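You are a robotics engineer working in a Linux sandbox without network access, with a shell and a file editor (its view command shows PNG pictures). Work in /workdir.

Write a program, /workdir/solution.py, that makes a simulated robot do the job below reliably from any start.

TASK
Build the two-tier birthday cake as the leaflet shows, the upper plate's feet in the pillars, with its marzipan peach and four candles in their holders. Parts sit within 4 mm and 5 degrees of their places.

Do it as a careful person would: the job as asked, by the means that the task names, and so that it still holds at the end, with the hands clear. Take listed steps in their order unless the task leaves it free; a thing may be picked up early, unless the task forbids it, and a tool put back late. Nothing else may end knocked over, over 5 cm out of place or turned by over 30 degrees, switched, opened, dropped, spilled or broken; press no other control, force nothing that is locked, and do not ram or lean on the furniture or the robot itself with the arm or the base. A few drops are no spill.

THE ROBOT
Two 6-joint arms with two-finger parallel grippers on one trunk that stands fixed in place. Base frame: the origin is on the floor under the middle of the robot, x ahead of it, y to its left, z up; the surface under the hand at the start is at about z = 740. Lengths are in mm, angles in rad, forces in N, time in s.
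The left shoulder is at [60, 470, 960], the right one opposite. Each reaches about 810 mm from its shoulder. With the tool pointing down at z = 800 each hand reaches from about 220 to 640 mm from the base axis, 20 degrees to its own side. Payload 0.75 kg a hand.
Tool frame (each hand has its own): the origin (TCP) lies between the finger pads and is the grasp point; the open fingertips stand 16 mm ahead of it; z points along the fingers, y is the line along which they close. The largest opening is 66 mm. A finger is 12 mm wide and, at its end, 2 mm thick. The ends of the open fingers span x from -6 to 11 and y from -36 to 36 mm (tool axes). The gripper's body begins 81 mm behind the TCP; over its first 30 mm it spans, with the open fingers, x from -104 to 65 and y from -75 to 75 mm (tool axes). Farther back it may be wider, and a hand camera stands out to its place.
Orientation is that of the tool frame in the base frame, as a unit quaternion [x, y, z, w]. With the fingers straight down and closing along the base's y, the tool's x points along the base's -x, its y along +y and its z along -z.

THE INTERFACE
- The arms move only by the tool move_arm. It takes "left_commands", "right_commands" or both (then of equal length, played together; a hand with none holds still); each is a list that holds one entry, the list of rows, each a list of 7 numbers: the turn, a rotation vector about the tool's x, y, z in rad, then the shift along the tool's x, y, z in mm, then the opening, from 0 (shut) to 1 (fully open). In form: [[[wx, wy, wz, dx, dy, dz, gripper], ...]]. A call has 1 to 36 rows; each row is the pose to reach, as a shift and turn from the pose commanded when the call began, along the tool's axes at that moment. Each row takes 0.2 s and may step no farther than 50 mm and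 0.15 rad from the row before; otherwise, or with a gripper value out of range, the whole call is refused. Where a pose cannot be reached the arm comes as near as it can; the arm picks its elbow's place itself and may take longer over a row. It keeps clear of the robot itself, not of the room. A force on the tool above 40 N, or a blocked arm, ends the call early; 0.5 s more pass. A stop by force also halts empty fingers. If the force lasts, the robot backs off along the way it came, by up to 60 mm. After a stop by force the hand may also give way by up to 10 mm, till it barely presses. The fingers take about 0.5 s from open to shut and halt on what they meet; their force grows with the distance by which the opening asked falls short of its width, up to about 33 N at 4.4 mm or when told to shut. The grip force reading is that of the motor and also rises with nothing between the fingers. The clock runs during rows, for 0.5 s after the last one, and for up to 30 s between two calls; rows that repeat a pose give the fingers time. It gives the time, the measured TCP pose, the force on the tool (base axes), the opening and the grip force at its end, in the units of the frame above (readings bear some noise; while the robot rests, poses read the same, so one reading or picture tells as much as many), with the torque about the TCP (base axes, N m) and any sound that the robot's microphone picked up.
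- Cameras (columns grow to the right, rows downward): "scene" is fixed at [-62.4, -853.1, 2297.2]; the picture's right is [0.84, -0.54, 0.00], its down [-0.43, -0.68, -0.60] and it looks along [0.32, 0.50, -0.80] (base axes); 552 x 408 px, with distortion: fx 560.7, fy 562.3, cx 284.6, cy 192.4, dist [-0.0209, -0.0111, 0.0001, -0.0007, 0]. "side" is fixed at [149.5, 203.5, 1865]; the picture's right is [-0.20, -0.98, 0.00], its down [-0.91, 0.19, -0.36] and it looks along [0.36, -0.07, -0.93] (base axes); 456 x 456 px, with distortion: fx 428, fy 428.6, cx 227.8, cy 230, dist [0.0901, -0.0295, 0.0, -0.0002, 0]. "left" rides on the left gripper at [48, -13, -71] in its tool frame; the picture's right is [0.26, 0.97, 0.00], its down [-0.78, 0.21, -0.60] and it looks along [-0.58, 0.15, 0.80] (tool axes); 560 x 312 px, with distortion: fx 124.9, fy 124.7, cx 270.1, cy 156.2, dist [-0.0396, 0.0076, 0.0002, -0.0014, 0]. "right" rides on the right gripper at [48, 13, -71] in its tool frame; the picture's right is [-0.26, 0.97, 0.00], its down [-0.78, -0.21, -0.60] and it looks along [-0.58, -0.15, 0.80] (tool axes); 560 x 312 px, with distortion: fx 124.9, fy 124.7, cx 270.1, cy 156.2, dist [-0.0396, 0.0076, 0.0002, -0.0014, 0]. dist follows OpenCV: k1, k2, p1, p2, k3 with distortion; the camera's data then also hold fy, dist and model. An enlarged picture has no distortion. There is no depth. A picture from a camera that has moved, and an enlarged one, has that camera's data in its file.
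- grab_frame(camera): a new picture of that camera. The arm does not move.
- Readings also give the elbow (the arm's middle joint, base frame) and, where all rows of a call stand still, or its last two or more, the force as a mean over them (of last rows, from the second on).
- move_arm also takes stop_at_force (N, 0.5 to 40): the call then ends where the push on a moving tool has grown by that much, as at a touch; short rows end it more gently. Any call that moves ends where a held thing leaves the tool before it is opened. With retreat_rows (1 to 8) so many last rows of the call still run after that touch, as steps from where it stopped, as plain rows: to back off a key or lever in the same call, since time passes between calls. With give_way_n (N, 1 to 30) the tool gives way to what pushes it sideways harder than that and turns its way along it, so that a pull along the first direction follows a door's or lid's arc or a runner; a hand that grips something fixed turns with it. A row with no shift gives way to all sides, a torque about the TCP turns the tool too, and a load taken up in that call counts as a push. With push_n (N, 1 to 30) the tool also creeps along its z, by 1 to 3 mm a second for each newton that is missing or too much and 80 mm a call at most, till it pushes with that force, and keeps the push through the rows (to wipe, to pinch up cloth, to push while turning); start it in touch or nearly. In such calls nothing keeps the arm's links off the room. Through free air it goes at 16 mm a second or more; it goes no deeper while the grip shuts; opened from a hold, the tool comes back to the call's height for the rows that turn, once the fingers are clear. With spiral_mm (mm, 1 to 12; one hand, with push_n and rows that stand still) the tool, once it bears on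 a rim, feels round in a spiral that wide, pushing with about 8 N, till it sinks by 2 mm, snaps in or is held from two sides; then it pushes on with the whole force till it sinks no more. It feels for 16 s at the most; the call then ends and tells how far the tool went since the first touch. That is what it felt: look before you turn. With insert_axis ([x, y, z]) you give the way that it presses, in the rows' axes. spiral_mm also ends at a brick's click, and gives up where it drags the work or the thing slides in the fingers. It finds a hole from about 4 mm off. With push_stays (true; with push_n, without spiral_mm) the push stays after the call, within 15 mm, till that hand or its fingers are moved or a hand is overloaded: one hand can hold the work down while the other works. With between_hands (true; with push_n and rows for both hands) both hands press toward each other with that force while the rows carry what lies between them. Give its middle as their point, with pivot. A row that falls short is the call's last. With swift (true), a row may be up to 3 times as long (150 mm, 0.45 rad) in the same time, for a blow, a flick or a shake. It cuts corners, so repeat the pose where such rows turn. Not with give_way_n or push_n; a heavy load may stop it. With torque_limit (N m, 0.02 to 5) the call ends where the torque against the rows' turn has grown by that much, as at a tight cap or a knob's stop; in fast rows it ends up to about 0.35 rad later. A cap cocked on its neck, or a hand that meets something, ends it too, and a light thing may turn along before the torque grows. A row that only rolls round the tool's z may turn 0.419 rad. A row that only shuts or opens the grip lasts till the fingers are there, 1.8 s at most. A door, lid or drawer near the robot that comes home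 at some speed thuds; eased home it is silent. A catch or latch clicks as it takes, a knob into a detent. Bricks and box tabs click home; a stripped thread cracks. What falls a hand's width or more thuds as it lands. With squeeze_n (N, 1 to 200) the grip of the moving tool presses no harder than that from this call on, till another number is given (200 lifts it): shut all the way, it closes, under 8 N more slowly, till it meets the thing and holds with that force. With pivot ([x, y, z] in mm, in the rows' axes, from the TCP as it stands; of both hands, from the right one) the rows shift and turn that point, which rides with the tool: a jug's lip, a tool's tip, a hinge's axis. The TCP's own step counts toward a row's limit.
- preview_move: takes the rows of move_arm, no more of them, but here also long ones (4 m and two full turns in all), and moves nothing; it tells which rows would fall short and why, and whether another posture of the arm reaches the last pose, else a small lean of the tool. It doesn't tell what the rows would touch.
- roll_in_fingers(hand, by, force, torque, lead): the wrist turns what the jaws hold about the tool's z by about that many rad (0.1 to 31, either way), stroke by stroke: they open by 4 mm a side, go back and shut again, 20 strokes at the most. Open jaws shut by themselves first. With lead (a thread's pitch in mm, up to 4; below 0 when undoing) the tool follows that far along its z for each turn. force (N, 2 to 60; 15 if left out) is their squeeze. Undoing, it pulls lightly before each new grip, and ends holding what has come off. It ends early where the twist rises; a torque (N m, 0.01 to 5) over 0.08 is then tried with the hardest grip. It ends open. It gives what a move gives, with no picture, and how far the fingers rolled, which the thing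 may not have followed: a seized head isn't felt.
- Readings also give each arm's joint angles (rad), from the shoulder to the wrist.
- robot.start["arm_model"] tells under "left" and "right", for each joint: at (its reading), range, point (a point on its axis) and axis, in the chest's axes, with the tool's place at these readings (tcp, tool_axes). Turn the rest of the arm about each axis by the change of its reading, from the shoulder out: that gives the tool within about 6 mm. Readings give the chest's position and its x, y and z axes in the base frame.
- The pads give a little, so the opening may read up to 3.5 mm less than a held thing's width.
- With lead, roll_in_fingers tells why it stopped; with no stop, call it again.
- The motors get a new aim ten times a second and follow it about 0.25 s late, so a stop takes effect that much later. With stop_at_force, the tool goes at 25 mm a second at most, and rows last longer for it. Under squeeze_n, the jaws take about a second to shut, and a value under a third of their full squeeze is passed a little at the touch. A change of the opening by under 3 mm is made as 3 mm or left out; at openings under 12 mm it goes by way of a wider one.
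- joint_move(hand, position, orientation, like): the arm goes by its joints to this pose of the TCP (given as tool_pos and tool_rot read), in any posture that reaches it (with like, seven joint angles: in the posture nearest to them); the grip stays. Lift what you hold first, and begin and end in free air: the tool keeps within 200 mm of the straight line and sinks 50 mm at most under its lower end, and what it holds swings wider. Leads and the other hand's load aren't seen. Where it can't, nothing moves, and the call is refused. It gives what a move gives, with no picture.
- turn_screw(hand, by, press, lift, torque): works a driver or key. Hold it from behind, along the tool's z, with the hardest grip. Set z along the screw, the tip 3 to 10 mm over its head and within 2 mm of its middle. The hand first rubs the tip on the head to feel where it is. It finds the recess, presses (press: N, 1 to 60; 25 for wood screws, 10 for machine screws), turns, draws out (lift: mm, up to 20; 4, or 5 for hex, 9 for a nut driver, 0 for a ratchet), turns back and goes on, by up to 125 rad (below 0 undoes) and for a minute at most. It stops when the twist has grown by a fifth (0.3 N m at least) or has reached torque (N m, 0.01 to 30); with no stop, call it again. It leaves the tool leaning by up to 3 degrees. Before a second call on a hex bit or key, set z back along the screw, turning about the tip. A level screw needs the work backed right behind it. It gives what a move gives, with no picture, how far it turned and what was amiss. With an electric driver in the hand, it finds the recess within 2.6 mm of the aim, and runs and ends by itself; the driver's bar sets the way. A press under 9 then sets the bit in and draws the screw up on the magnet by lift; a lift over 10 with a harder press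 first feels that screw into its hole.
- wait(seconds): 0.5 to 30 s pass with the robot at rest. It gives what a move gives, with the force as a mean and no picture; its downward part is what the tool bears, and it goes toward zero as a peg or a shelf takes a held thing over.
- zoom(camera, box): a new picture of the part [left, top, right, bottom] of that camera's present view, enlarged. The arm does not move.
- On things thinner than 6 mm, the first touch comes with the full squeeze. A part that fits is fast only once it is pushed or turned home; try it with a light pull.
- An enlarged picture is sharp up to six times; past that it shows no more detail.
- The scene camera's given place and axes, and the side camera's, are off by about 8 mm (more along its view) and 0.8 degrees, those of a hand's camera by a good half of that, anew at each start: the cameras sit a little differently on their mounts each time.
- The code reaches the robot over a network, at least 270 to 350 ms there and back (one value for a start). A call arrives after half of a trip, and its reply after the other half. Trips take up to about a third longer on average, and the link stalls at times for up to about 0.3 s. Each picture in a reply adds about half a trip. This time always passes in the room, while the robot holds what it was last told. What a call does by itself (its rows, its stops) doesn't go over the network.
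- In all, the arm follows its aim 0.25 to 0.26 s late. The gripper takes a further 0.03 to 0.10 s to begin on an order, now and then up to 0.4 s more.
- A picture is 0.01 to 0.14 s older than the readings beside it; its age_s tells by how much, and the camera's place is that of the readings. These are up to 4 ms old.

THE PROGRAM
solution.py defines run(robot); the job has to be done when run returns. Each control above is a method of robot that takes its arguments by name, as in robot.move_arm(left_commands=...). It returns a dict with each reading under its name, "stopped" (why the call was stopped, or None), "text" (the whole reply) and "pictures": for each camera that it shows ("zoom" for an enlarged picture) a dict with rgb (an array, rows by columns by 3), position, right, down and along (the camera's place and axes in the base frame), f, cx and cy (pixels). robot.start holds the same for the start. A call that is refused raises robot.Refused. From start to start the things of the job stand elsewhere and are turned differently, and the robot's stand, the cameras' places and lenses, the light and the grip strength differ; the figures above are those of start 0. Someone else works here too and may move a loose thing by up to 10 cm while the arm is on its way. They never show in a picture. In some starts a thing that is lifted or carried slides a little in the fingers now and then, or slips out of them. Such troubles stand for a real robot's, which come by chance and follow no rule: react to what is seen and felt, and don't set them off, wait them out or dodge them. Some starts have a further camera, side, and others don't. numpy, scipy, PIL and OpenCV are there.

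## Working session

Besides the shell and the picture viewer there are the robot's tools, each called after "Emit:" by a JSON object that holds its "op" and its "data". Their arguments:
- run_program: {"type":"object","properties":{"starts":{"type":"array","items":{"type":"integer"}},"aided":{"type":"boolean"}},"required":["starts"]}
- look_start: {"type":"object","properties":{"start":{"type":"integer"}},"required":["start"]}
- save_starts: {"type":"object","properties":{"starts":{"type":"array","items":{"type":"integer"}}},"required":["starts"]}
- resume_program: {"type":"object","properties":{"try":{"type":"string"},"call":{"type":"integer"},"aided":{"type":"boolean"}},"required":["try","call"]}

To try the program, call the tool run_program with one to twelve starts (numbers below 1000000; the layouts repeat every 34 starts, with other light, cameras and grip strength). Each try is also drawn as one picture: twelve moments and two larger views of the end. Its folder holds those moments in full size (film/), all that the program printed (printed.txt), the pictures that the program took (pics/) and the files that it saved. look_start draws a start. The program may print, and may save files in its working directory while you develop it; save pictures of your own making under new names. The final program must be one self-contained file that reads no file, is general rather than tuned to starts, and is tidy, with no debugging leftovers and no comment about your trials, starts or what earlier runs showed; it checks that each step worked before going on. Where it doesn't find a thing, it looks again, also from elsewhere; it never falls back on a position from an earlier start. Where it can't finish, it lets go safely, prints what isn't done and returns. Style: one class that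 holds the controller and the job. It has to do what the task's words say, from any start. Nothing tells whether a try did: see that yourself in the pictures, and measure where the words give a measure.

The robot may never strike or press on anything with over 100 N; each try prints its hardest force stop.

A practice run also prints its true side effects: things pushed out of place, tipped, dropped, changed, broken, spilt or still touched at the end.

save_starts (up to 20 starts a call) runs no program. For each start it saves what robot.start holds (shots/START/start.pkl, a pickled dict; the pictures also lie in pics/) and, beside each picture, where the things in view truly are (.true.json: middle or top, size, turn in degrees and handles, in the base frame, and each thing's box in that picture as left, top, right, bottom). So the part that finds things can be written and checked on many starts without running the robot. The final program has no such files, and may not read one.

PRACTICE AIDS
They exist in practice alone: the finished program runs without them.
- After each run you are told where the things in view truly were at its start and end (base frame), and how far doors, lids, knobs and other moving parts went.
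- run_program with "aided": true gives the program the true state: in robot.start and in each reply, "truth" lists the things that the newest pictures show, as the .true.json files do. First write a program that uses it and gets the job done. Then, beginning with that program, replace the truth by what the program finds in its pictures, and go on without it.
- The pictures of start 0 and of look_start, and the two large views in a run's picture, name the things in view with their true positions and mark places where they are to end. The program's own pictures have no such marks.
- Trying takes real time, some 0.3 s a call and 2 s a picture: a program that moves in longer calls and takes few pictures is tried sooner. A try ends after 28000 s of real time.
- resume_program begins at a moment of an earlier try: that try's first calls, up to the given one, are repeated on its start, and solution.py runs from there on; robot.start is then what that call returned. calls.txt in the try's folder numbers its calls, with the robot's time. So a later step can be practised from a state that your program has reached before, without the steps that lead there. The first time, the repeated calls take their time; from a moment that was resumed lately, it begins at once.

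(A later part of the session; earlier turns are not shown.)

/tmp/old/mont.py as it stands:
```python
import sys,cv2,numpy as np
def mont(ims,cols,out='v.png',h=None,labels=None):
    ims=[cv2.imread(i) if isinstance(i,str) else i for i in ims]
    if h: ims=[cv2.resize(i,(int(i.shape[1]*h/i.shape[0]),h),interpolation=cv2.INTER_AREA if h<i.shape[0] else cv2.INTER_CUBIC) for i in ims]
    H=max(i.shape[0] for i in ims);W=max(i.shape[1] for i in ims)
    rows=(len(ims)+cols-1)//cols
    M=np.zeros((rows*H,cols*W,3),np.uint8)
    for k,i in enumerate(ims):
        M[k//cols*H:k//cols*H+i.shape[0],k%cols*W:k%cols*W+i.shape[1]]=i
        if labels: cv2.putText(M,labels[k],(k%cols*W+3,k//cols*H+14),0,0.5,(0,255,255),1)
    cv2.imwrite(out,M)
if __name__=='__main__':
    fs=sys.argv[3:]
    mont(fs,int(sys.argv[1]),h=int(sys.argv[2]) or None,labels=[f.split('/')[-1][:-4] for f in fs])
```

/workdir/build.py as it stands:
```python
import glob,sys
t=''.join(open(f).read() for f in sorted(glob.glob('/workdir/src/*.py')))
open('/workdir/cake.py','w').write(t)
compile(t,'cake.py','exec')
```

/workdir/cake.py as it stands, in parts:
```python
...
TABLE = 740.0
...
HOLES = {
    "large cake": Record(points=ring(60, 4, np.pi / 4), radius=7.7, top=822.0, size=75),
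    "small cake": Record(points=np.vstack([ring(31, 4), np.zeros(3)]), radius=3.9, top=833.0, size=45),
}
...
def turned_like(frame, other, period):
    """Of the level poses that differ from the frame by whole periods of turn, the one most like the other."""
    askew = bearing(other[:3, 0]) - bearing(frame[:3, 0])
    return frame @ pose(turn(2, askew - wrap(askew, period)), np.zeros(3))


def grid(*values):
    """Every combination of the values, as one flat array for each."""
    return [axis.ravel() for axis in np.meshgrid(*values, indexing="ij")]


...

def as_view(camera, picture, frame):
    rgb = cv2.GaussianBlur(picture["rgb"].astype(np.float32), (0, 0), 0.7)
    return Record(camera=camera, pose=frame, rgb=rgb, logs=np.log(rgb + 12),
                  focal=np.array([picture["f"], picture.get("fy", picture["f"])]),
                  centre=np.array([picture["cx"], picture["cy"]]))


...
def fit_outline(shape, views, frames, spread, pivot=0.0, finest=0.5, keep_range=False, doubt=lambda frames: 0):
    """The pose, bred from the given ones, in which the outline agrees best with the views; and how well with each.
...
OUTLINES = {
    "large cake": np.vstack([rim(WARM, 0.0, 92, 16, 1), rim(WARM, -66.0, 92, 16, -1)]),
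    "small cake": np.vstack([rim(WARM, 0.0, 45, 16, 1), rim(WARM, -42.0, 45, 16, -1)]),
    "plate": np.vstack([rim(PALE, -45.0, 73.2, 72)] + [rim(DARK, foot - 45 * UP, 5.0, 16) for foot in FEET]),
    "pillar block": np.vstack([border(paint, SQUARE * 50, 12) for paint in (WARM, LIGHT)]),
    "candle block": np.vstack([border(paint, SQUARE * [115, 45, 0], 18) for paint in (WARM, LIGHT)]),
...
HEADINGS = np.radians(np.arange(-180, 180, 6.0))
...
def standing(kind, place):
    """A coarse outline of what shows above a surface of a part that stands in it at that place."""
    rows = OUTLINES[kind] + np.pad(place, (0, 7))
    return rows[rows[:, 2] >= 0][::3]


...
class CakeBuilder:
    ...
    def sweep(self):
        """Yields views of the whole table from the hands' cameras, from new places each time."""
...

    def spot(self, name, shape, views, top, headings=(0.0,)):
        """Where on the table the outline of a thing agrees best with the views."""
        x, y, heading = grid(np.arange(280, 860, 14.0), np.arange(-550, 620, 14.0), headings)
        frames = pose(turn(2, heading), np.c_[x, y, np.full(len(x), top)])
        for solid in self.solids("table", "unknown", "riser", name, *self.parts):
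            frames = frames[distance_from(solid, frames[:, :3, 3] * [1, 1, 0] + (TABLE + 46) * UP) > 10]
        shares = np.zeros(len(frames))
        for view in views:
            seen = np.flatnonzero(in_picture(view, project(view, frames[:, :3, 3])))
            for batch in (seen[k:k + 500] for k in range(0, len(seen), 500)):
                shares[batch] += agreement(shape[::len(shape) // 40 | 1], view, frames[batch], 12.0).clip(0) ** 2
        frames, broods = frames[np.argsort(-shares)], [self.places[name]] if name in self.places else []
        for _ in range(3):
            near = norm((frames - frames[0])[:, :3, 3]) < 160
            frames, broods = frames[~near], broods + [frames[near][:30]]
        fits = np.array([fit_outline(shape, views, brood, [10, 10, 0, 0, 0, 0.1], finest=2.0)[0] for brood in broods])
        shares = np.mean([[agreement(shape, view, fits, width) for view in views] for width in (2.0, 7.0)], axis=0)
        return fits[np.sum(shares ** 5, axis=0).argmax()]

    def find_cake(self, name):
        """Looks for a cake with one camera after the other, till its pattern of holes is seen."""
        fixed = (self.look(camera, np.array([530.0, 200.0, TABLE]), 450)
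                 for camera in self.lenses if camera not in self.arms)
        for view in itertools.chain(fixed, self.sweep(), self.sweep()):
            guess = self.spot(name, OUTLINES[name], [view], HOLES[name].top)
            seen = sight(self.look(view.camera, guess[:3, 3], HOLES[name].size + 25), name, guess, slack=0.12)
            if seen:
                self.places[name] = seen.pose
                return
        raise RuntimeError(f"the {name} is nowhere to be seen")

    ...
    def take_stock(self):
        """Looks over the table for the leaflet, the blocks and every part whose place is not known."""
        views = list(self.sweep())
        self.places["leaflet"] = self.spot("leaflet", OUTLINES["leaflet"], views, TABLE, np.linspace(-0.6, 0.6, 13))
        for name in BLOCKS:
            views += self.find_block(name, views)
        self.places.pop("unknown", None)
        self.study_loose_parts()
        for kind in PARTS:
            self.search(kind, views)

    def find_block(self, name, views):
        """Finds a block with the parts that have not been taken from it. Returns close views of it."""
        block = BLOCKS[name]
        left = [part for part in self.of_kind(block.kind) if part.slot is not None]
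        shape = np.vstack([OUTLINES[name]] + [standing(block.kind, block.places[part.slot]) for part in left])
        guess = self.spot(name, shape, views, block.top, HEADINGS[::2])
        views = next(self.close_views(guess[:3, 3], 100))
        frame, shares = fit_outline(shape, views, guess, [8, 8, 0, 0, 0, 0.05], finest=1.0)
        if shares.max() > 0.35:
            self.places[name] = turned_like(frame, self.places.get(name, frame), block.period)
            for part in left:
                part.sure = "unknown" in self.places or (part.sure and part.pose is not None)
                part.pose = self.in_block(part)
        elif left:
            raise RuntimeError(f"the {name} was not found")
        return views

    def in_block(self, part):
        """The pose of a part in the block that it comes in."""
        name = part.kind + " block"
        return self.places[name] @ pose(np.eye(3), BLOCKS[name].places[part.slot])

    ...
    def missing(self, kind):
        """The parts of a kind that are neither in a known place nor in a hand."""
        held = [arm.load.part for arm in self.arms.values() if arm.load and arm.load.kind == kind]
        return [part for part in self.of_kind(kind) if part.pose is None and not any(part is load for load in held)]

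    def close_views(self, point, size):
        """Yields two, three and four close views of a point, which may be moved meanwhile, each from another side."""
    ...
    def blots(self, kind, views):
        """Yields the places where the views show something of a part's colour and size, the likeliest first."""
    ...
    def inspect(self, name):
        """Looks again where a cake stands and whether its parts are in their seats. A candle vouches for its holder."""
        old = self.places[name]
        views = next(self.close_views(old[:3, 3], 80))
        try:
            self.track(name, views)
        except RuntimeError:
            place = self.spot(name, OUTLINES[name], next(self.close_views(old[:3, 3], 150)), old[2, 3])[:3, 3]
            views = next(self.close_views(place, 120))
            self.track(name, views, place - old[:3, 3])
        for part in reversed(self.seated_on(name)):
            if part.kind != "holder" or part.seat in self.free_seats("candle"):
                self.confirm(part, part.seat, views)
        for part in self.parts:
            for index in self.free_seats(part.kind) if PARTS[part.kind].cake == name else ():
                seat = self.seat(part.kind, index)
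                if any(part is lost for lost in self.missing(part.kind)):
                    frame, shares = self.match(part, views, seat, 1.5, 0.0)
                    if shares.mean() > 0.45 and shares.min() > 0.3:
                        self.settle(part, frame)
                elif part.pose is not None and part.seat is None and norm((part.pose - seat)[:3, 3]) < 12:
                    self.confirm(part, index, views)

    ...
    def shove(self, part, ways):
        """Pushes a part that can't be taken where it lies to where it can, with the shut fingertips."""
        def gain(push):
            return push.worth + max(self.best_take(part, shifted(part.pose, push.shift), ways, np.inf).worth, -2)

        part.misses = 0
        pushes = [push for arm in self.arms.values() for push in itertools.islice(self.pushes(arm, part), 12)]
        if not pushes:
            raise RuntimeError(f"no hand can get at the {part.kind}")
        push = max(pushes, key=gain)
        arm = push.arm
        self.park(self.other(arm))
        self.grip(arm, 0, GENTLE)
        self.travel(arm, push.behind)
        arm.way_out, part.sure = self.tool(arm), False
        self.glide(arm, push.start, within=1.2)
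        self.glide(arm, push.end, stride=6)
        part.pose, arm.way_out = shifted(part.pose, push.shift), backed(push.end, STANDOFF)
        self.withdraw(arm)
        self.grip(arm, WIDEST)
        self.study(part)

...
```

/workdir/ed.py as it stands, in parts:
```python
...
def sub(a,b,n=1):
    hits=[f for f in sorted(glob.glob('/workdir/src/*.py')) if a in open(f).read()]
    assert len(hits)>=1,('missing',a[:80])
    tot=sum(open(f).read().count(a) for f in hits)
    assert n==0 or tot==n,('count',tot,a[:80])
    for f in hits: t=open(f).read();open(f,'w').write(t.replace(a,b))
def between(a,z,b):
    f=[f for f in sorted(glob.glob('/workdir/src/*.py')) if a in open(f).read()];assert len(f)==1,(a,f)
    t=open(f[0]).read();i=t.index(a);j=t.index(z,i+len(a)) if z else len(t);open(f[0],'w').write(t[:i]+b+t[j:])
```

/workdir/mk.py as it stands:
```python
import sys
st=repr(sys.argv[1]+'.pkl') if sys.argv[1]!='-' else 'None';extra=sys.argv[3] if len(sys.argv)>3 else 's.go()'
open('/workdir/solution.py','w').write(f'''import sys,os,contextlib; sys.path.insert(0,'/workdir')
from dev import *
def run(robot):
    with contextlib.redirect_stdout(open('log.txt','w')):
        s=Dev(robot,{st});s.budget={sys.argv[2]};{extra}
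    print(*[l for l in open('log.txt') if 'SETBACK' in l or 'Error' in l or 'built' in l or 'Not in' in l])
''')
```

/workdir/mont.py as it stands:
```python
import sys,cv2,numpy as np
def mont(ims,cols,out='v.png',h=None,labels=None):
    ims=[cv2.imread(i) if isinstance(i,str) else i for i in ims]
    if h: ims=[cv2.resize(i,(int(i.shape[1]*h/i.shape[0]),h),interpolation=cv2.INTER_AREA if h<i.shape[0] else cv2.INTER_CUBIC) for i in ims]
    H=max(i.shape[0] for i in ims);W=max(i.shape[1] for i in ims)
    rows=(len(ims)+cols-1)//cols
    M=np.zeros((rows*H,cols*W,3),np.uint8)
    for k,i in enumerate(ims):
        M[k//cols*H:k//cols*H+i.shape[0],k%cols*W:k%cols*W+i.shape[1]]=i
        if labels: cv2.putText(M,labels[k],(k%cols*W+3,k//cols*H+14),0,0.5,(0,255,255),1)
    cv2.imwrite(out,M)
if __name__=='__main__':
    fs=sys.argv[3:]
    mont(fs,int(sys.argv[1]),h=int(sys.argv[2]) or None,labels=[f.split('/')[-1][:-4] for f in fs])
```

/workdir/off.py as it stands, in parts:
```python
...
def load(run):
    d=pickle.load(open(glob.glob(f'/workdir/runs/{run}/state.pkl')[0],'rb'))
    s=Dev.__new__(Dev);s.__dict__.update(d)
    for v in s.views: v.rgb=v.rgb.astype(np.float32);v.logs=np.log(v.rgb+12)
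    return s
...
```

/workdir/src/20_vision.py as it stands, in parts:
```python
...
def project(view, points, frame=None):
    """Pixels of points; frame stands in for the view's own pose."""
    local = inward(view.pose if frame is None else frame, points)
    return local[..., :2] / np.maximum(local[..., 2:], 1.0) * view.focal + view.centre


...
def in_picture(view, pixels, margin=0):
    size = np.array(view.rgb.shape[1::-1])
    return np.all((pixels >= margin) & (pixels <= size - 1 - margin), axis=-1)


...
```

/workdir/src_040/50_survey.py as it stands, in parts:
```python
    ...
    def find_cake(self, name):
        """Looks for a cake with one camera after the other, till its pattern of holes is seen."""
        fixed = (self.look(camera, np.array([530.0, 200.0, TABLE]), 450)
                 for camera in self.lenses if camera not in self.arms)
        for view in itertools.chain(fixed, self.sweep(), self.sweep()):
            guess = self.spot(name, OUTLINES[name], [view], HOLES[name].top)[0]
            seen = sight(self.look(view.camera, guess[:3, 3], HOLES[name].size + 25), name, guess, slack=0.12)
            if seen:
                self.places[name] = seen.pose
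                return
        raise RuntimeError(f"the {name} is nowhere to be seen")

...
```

View /workdir/v.png

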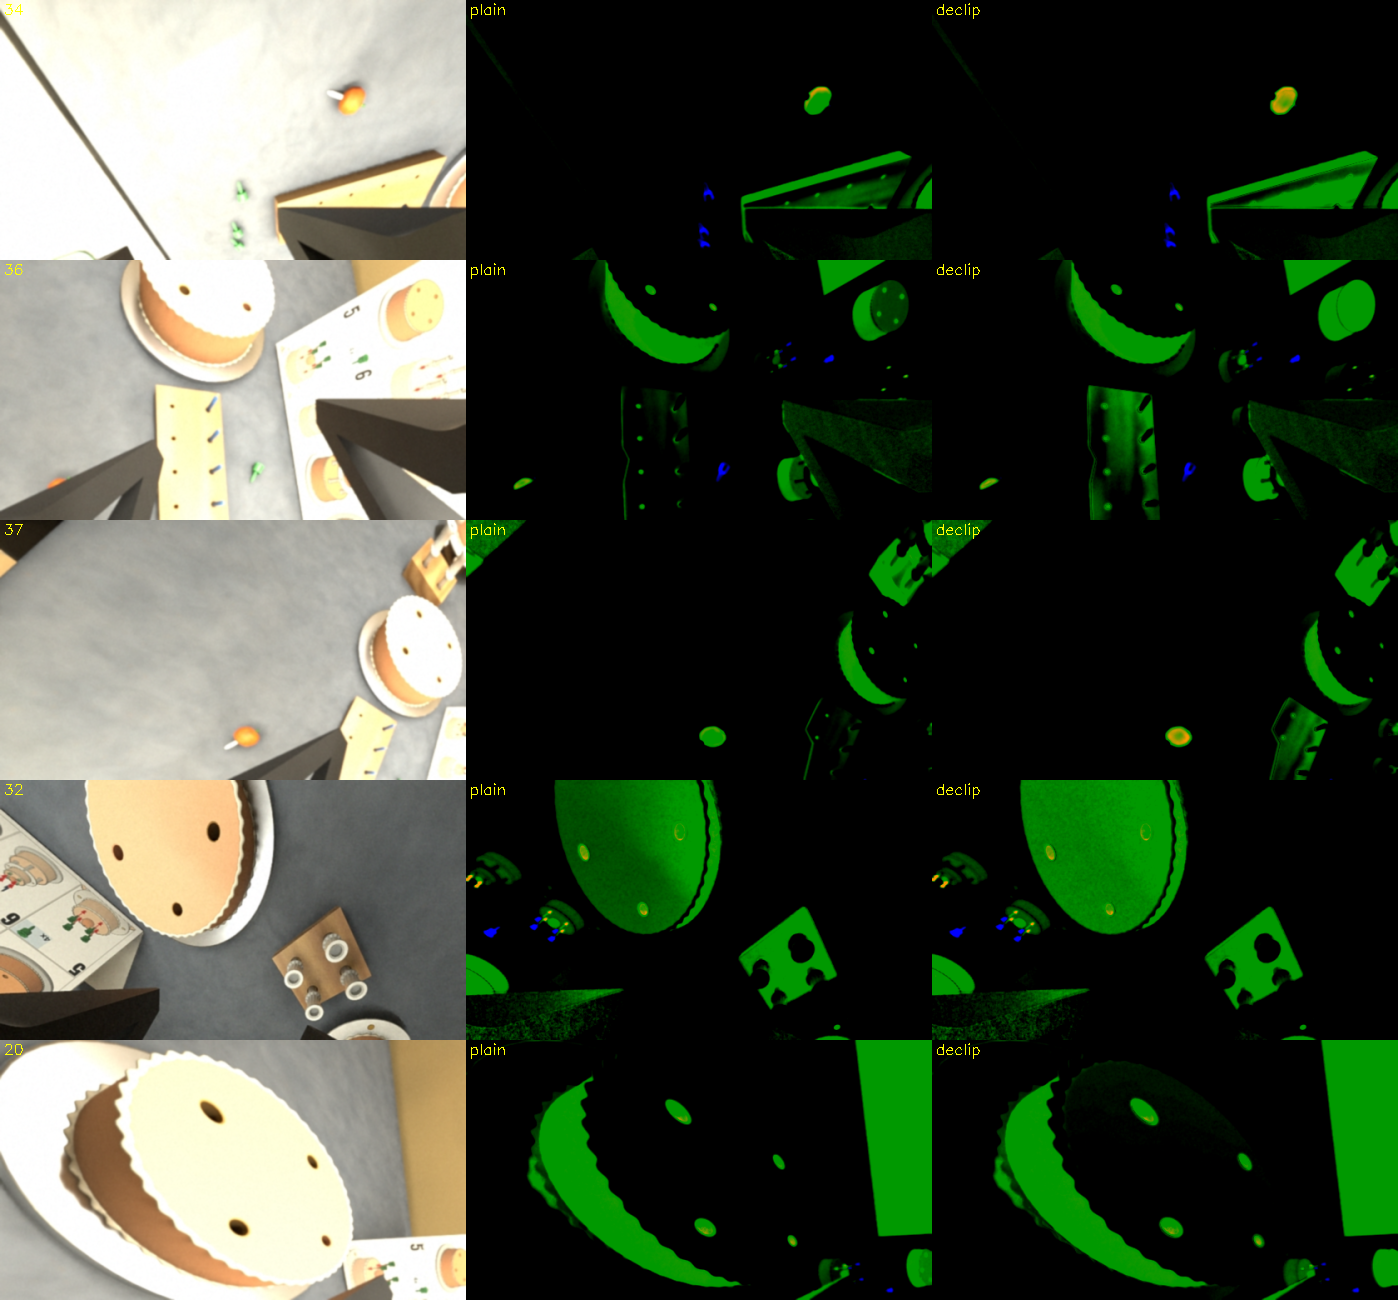

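```bash
cd /workdir; cat ed.py; grep -n "spot(" src/*.py; python3 - <<'E'
from ed import *
sub('''def as_view(camera, picture, frame):
    rgb = cv2.GaussianBlur(picture["rgb"].astype(np.float32), (0, 0), 0.7)
    return Record(camera=camera, pose=frame, rgb=rgb, logs=np.log(rgb + 12),
''','''def log_colours(rgb):
    """Logarithmic colours. Where red is overexposed, it is judged by how far green exceeds blue."""
    logs = np.log(rgb + 12)
    red, green, blue = np.moveaxis(logs, -1, 0)
    red += np.clip((rgb[..., 0] - 240) / 10, 0, 1) * np.maximum(green + 0.75 * (green - blue) - red, 0)
    return logs


def as_view(camera, picture, frame):
    rgb = cv2.GaussianBlur(picture["rgb"].astype(np.float32), (0, 0), 0.7)
    return Record(camera=camera, pose=frame, rgb=rgb, logs=log_colours(rgb),
''')
sub('''    def spot(self, name, shape, views, top, headings=(0.0,)):
        """Where on the table the outline of a thing agrees best with the views."""
        x, y, heading = grid(np.arange(280, 860, 14.0), np.arange(-550, 620, 14.0), headings)
''','''    def spot(self, name, shape, views, top, headings=(0.0,), nearest=280):
        """A few poses on the table in which the outline of a thing agrees with the views, the best first."""
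        x, y, heading = grid(np.arange(nearest, 860, 14.0), np.arange(-550, 620, 14.0), headings)
''')
sub('''        return fits[np.sum(shares ** 5, axis=0).argmax()]
''','''        return fits[np.argsort(-np.sum(shares ** 5, axis=0))]
''')
sub('''guess = self.spot(name, OUTLINES[name], [view], HOLES[name].top)
''','''guess = self.spot(name, OUTLINES[name], [view], HOLES[name].top)[0]
''')
sub('''        """Looks over the table for the leaflet, the blocks and every part whose place is not known."""
        views = list(self.sweep())
        self.places["leaflet"] = self.spot("leaflet", OUTLINES["leaflet"], views, TABLE, np.linspace(-0.6, 0.6, 13))
''','''        """Looks for the leaflet at the back of the table, for the blocks and for all parts that are missing."""
        views, headings, middle = list(self.sweep()), np.linspace(-0.6, 0.6, 13), self.places["room"][0, 3]
        self.places["leaflet"] = self.spot("leaflet", OUTLINES["leaflet"], views, TABLE, headings, middle)[0]
''')
between('''        guess = self.spot(name, shape, views, block.top, HEADINGS[::2])
''','''    def in_block(self, part):''','''        for guess in self.spot(name, shape, views, block.top, HEADINGS[::2]):
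            close = next(self.close_views(guess[:3, 3], 100))
            frame, shares = fit_outline(shape, close, guess, [8, 8, 0, 0, 0, 0.05], finest=1.0)
            if shares.max() > 0.35:
                self.places[name] = turned_like(frame, self.places.get(name, frame), block.period)
                for part in left:
                    part.sure = "unknown" in self.places or (part.sure and part.pose is not None)
                    part.pose = self.in_block(part)
            if shares.max() > 0.35 or not left:
                return close
        raise RuntimeError(f"the {name} was not found")

''')
sub('''old[2, 3])[:3, 3]
''','''old[2, 3])[0, :3, 3]
''')
E
sed -n '/def find_block/,/def of_kind/p' src/50_survey.py; python3 build.py; sed -i 's/v.logs=np.log(v.rgb+12)/v.logs=log_colours(v.rgb)/' off.py ex.py; awk 'length>120' cake.py
```

```text
import glob
def sub(a,b,n=1):
    hits=[f for f in sorted(glob.glob('/workdir/src/*.py')) if a in open(f).read()]
    assert len(hits)>=1,('missing',a[:80])
    tot=sum(open(f).read().count(a) for f in hits)
    assert n==0 or tot==n,('count',tot,a[:80])
    for f in hits: t=open(f).read();open(f,'w').write(t.replace(a,b))
def between(a,z,b):
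    f=[f for f in sorted(glob.glob('/workdir/src/*.py')) if a in open(f).read()];assert len(f)==1,(a,f)
    t=open(f[0]).read();i=t.index(a);j=t.index(z,i+len(a)) if z else len(t);open(f[0],'w').write(t[:i]+b+t[j:])
src/50_survey.py:12:    def spot(self, name, shape, views, top, headings=(0.0,)):
src/50_survey.py:36:            guess = self.spot(name, OUTLINES[name], [view], HOLES[name].top)
src/50_survey.py:118:        self.places["leaflet"] = self.spot("leaflet", OUTLINES["leaflet"], views, TABLE, np.linspace(-0.6, 0.6, 13))
src/50_survey.py:131:        guess = self.spot(name, shape, views, block.top, HEADINGS[::2])
src/50_survey.py:322:            place = self.spot(name, OUTLINES[name], next(self.close_views(old[:3, 3], 150)), old[2, 3])[:3, 3]
    def find_block(self, name, views):
        """Finds a block with the parts that have not been taken from it. Returns close views of it."""
        block = BLOCKS[name]
        left = [part for part in self.of_kind(block.kind) if part.slot is not None]
        shape = np.vstack([OUTLINES[name]] + [standing(block.kind, block.places[part.slot]) for part in left])
        for guess in self.spot(name, shape, views, block.top, HEADINGS[::2]):
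            close = next(self.close_views(guess[:3, 3], 100))
            frame, shares = fit_outline(shape, close, guess, [8, 8, 0, 0, 0, 0.05], finest=1.0)
            if shares.max() > 0.35:
                self.places[name] = turned_like(frame, self.places.get(name, frame), block.period)
                for part in left:
                    part.sure = "unknown" in self.places or (part.sure and part.pose is not None)
                    part.pose = self.in_block(part)
            if shares.max() > 0.35 or not left:
                return close
        raise RuntimeError(f"the {name} was not found")

    def in_block(self, part):
        """The pose of a part in the block that it comes in."""
        name = part.kind + " block"
        return self.places[name] @ pose(np.eye(3), BLOCKS[name].places[part.slot])

    def of_kind(self, kind):
```

```bash
cd /workdir; cat > t11.py <<'E'
from off import *
for run in sys.argv[1:]:
    s=load(run);print(run)
    V=[v for v in s.views if v.tag=='sweep'][:8];C=[v for v in s.views if v.tag=='find_block']
    for n in (*BLOCKS,'leaflet'): s.places.pop(n,None)
    for p in s.parts: p.pose=None
    F=s.spot('leaflet',OUTLINES['leaflet'],V,TABLE,np.linspace(-.6,.6,13),s.places['room'][0,3]);s.places['leaflet']=F[0]
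    print(' leaflet',F[:,:2,3].round(0).tolist())
    for k,name in enumerate(BLOCKS):
        b=BLOCKS[name];shape=np.vstack([OUTLINES[name]]+[standing(b.kind,p) for p in b.places])
        F=s.spot(name,shape,V,b.top,HEADINGS[::2]);print(' ',name,F[:,:2,3].round(0).tolist())
        for f in F:
            for j in range(0,len(C),2):
                if in_picture(C[j],project(C[j],f[:3,3]),60): print('    close',j,f[:2,3],fit_outline(shape,C[j:j+2],f,[8,8,0,0,0,.05],finest=1.0)[1])
    print('  peach',[p.round(0).tolist() for p in itertools.islice(s.blots('peach',V),4)])
    print('  holder',[p.round(0).tolist() for p in itertools.islice(s.blots('holder',V),10)])
E
python3 t11.py 066_start149 066_start161 066_start162 066_start163
```

```text
066_start149
 leaflet [[727.0, -205.0], [727.0, -179.0], [594.0, 332.0]]
  candle block [[538.0, -227.0], [573.0, 322.0], [536.0, 203.0]]
    close 0 [573.27 321.74] [0.14 0.12]
    close 0 [536.27 202.83] [0.18 0.16]
  pillar block [[552.0, 260.0], [532.0, -169.0], [738.0, -245.0]]
    close 0 [552.2  260.25] [0.61 0.52]
  peach []
  holder [[428.0, -410.0, 898.0], [530.0, -307.0, 898.0]]
066_start161
 leaflet [[729.0, -173.0], [702.0, 516.0], [576.0, 354.0]]
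  candle block [[533.0, -253.0], [548.0, 169.0], [546.0, 200.0]]
    close 0 [ 533.03 -253.23] [0.19 0.46]
    close 2 [547.98 168.98] [0.12 0.11]
    close 2 [545.97 199.84] [0.12 0.08]
  pillar block [[534.0, 234.0], [514.0, 19.0], [526.0, -8.0]]
    close 2 [533.93 233.54] [0.58 0.54]
  peach [[695.0, -276.0, 753.0], [692.0, -281.0, 753.0]]
  holder [[418.0, -51.0, 748.0], [418.0, -51.0, 748.0], [475.0, -153.0, 748.0], [420.0, -56.0, 748.0], [478.0, -148.0, 748.0], [475.0, -151.0, 748.0], [420.0, -56.0, 748.0], [475.0, -153.0, 748.0]]
066_start162
 leaflet [[702.0, -141.0], [702.0, -141.0], [618.0, 115.0]]
  candle block [[516.0, -213.0], [516.0, -213.0], [528.0, 207.0]]
    close 0 [ 515.59 -213.01] [0.6  0.57]
    close 0 [ 515.58 -213.01] [0.6  0.57]
    close 2 [527.76 206.62] [0.09 0.11]
  pillar block [[489.0, 238.0], [519.0, -156.0], [708.0, -200.0]]
    close 2 [489.45 237.56] [0.38 0.57]
    close 0 [ 519.06 -155.99] [0.18 0.22]
  peach [[405.0, -137.0, 753.0], [405.0, -137.0, 753.0], [405.0, -137.0, 753.0], [405.0, -132.0, 753.0]]
  holder [[422.0, -275.0, 748.0], [600.0, -197.0, 748.0], [600.0, -197.0, 748.0], [422.0, -277.0, 748.0], [605.0, -200.0, 748.0], [668.0, -295.0, 748.0], [668.0, -292.0, 748.0], [422.0, -280.0, 748.0], [572.0, -287.0, 748.0], [575.0, -287.0, 748.0]]
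066_start163
 leaflet [[677.0, -262.0], [657.0, -56.0], [541.0, 355.0]]
  candle block [[489.0, -245.0], [508.0, -102.0], [674.0, -330.0]]
  pillar block [[423.0, 252.0], [483.0, -186.0], [484.0, -164.0]]
    close 0 [423.11 252.14] [0.59 0.56]
  peach [[448.0, -12.0, 903.0]]
  holder [[405.0, 83.0, 898.0]]
```

```bash
cd /workdir; python3 - <<'E'
from ed import *
sub('''        if not pushes:
            raise RuntimeError(f"no hand can get at the {part.kind}")''','''        if not pushes:
            self.take_stock()
            raise RuntimeError(f"no hand can get at the {part.kind}")''')
E
python3 build.py; sed -i "s/    print('  peach'/    s.places.pop('unknown',0);print('  peach'/" t11.py; python3 t11.py 066_start149 066_start163 | grep -E "peach|holder"
python3 mk.py - 12 "glare(s,{168:('right',2.6),169:('left',2.6),163:('right',2.2),170:('left',2.2),171:('right',0.45),172:('left',0.45)});s.go()"
```

```text
  peach [[388.0, -240.0, 753.0], [390.0, -242.0, 753.0]]
  holder [[642.0, -227.0, 748.0], [562.0, -420.0, 748.0], [528.0, -415.0, 748.0], [642.0, -230.0, 748.0], [458.0, -390.0, 748.0], [562.0, -420.0, 748.0], [528.0, -415.0, 748.0]]
  peach [[598.0, -304.0, 753.0], [600.0, -302.0, 753.0], [602.0, -299.0, 753.0], [602.0, -289.0, 753.0]]
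  holder [[388.0, -99.0, 748.0], [465.0, -284.0, 748.0], [570.0, -297.0, 748.0], [570.0, -284.0, 748.0], [405.0, -274.0, 748.0], [442.0, -297.0, 748.0]]
```

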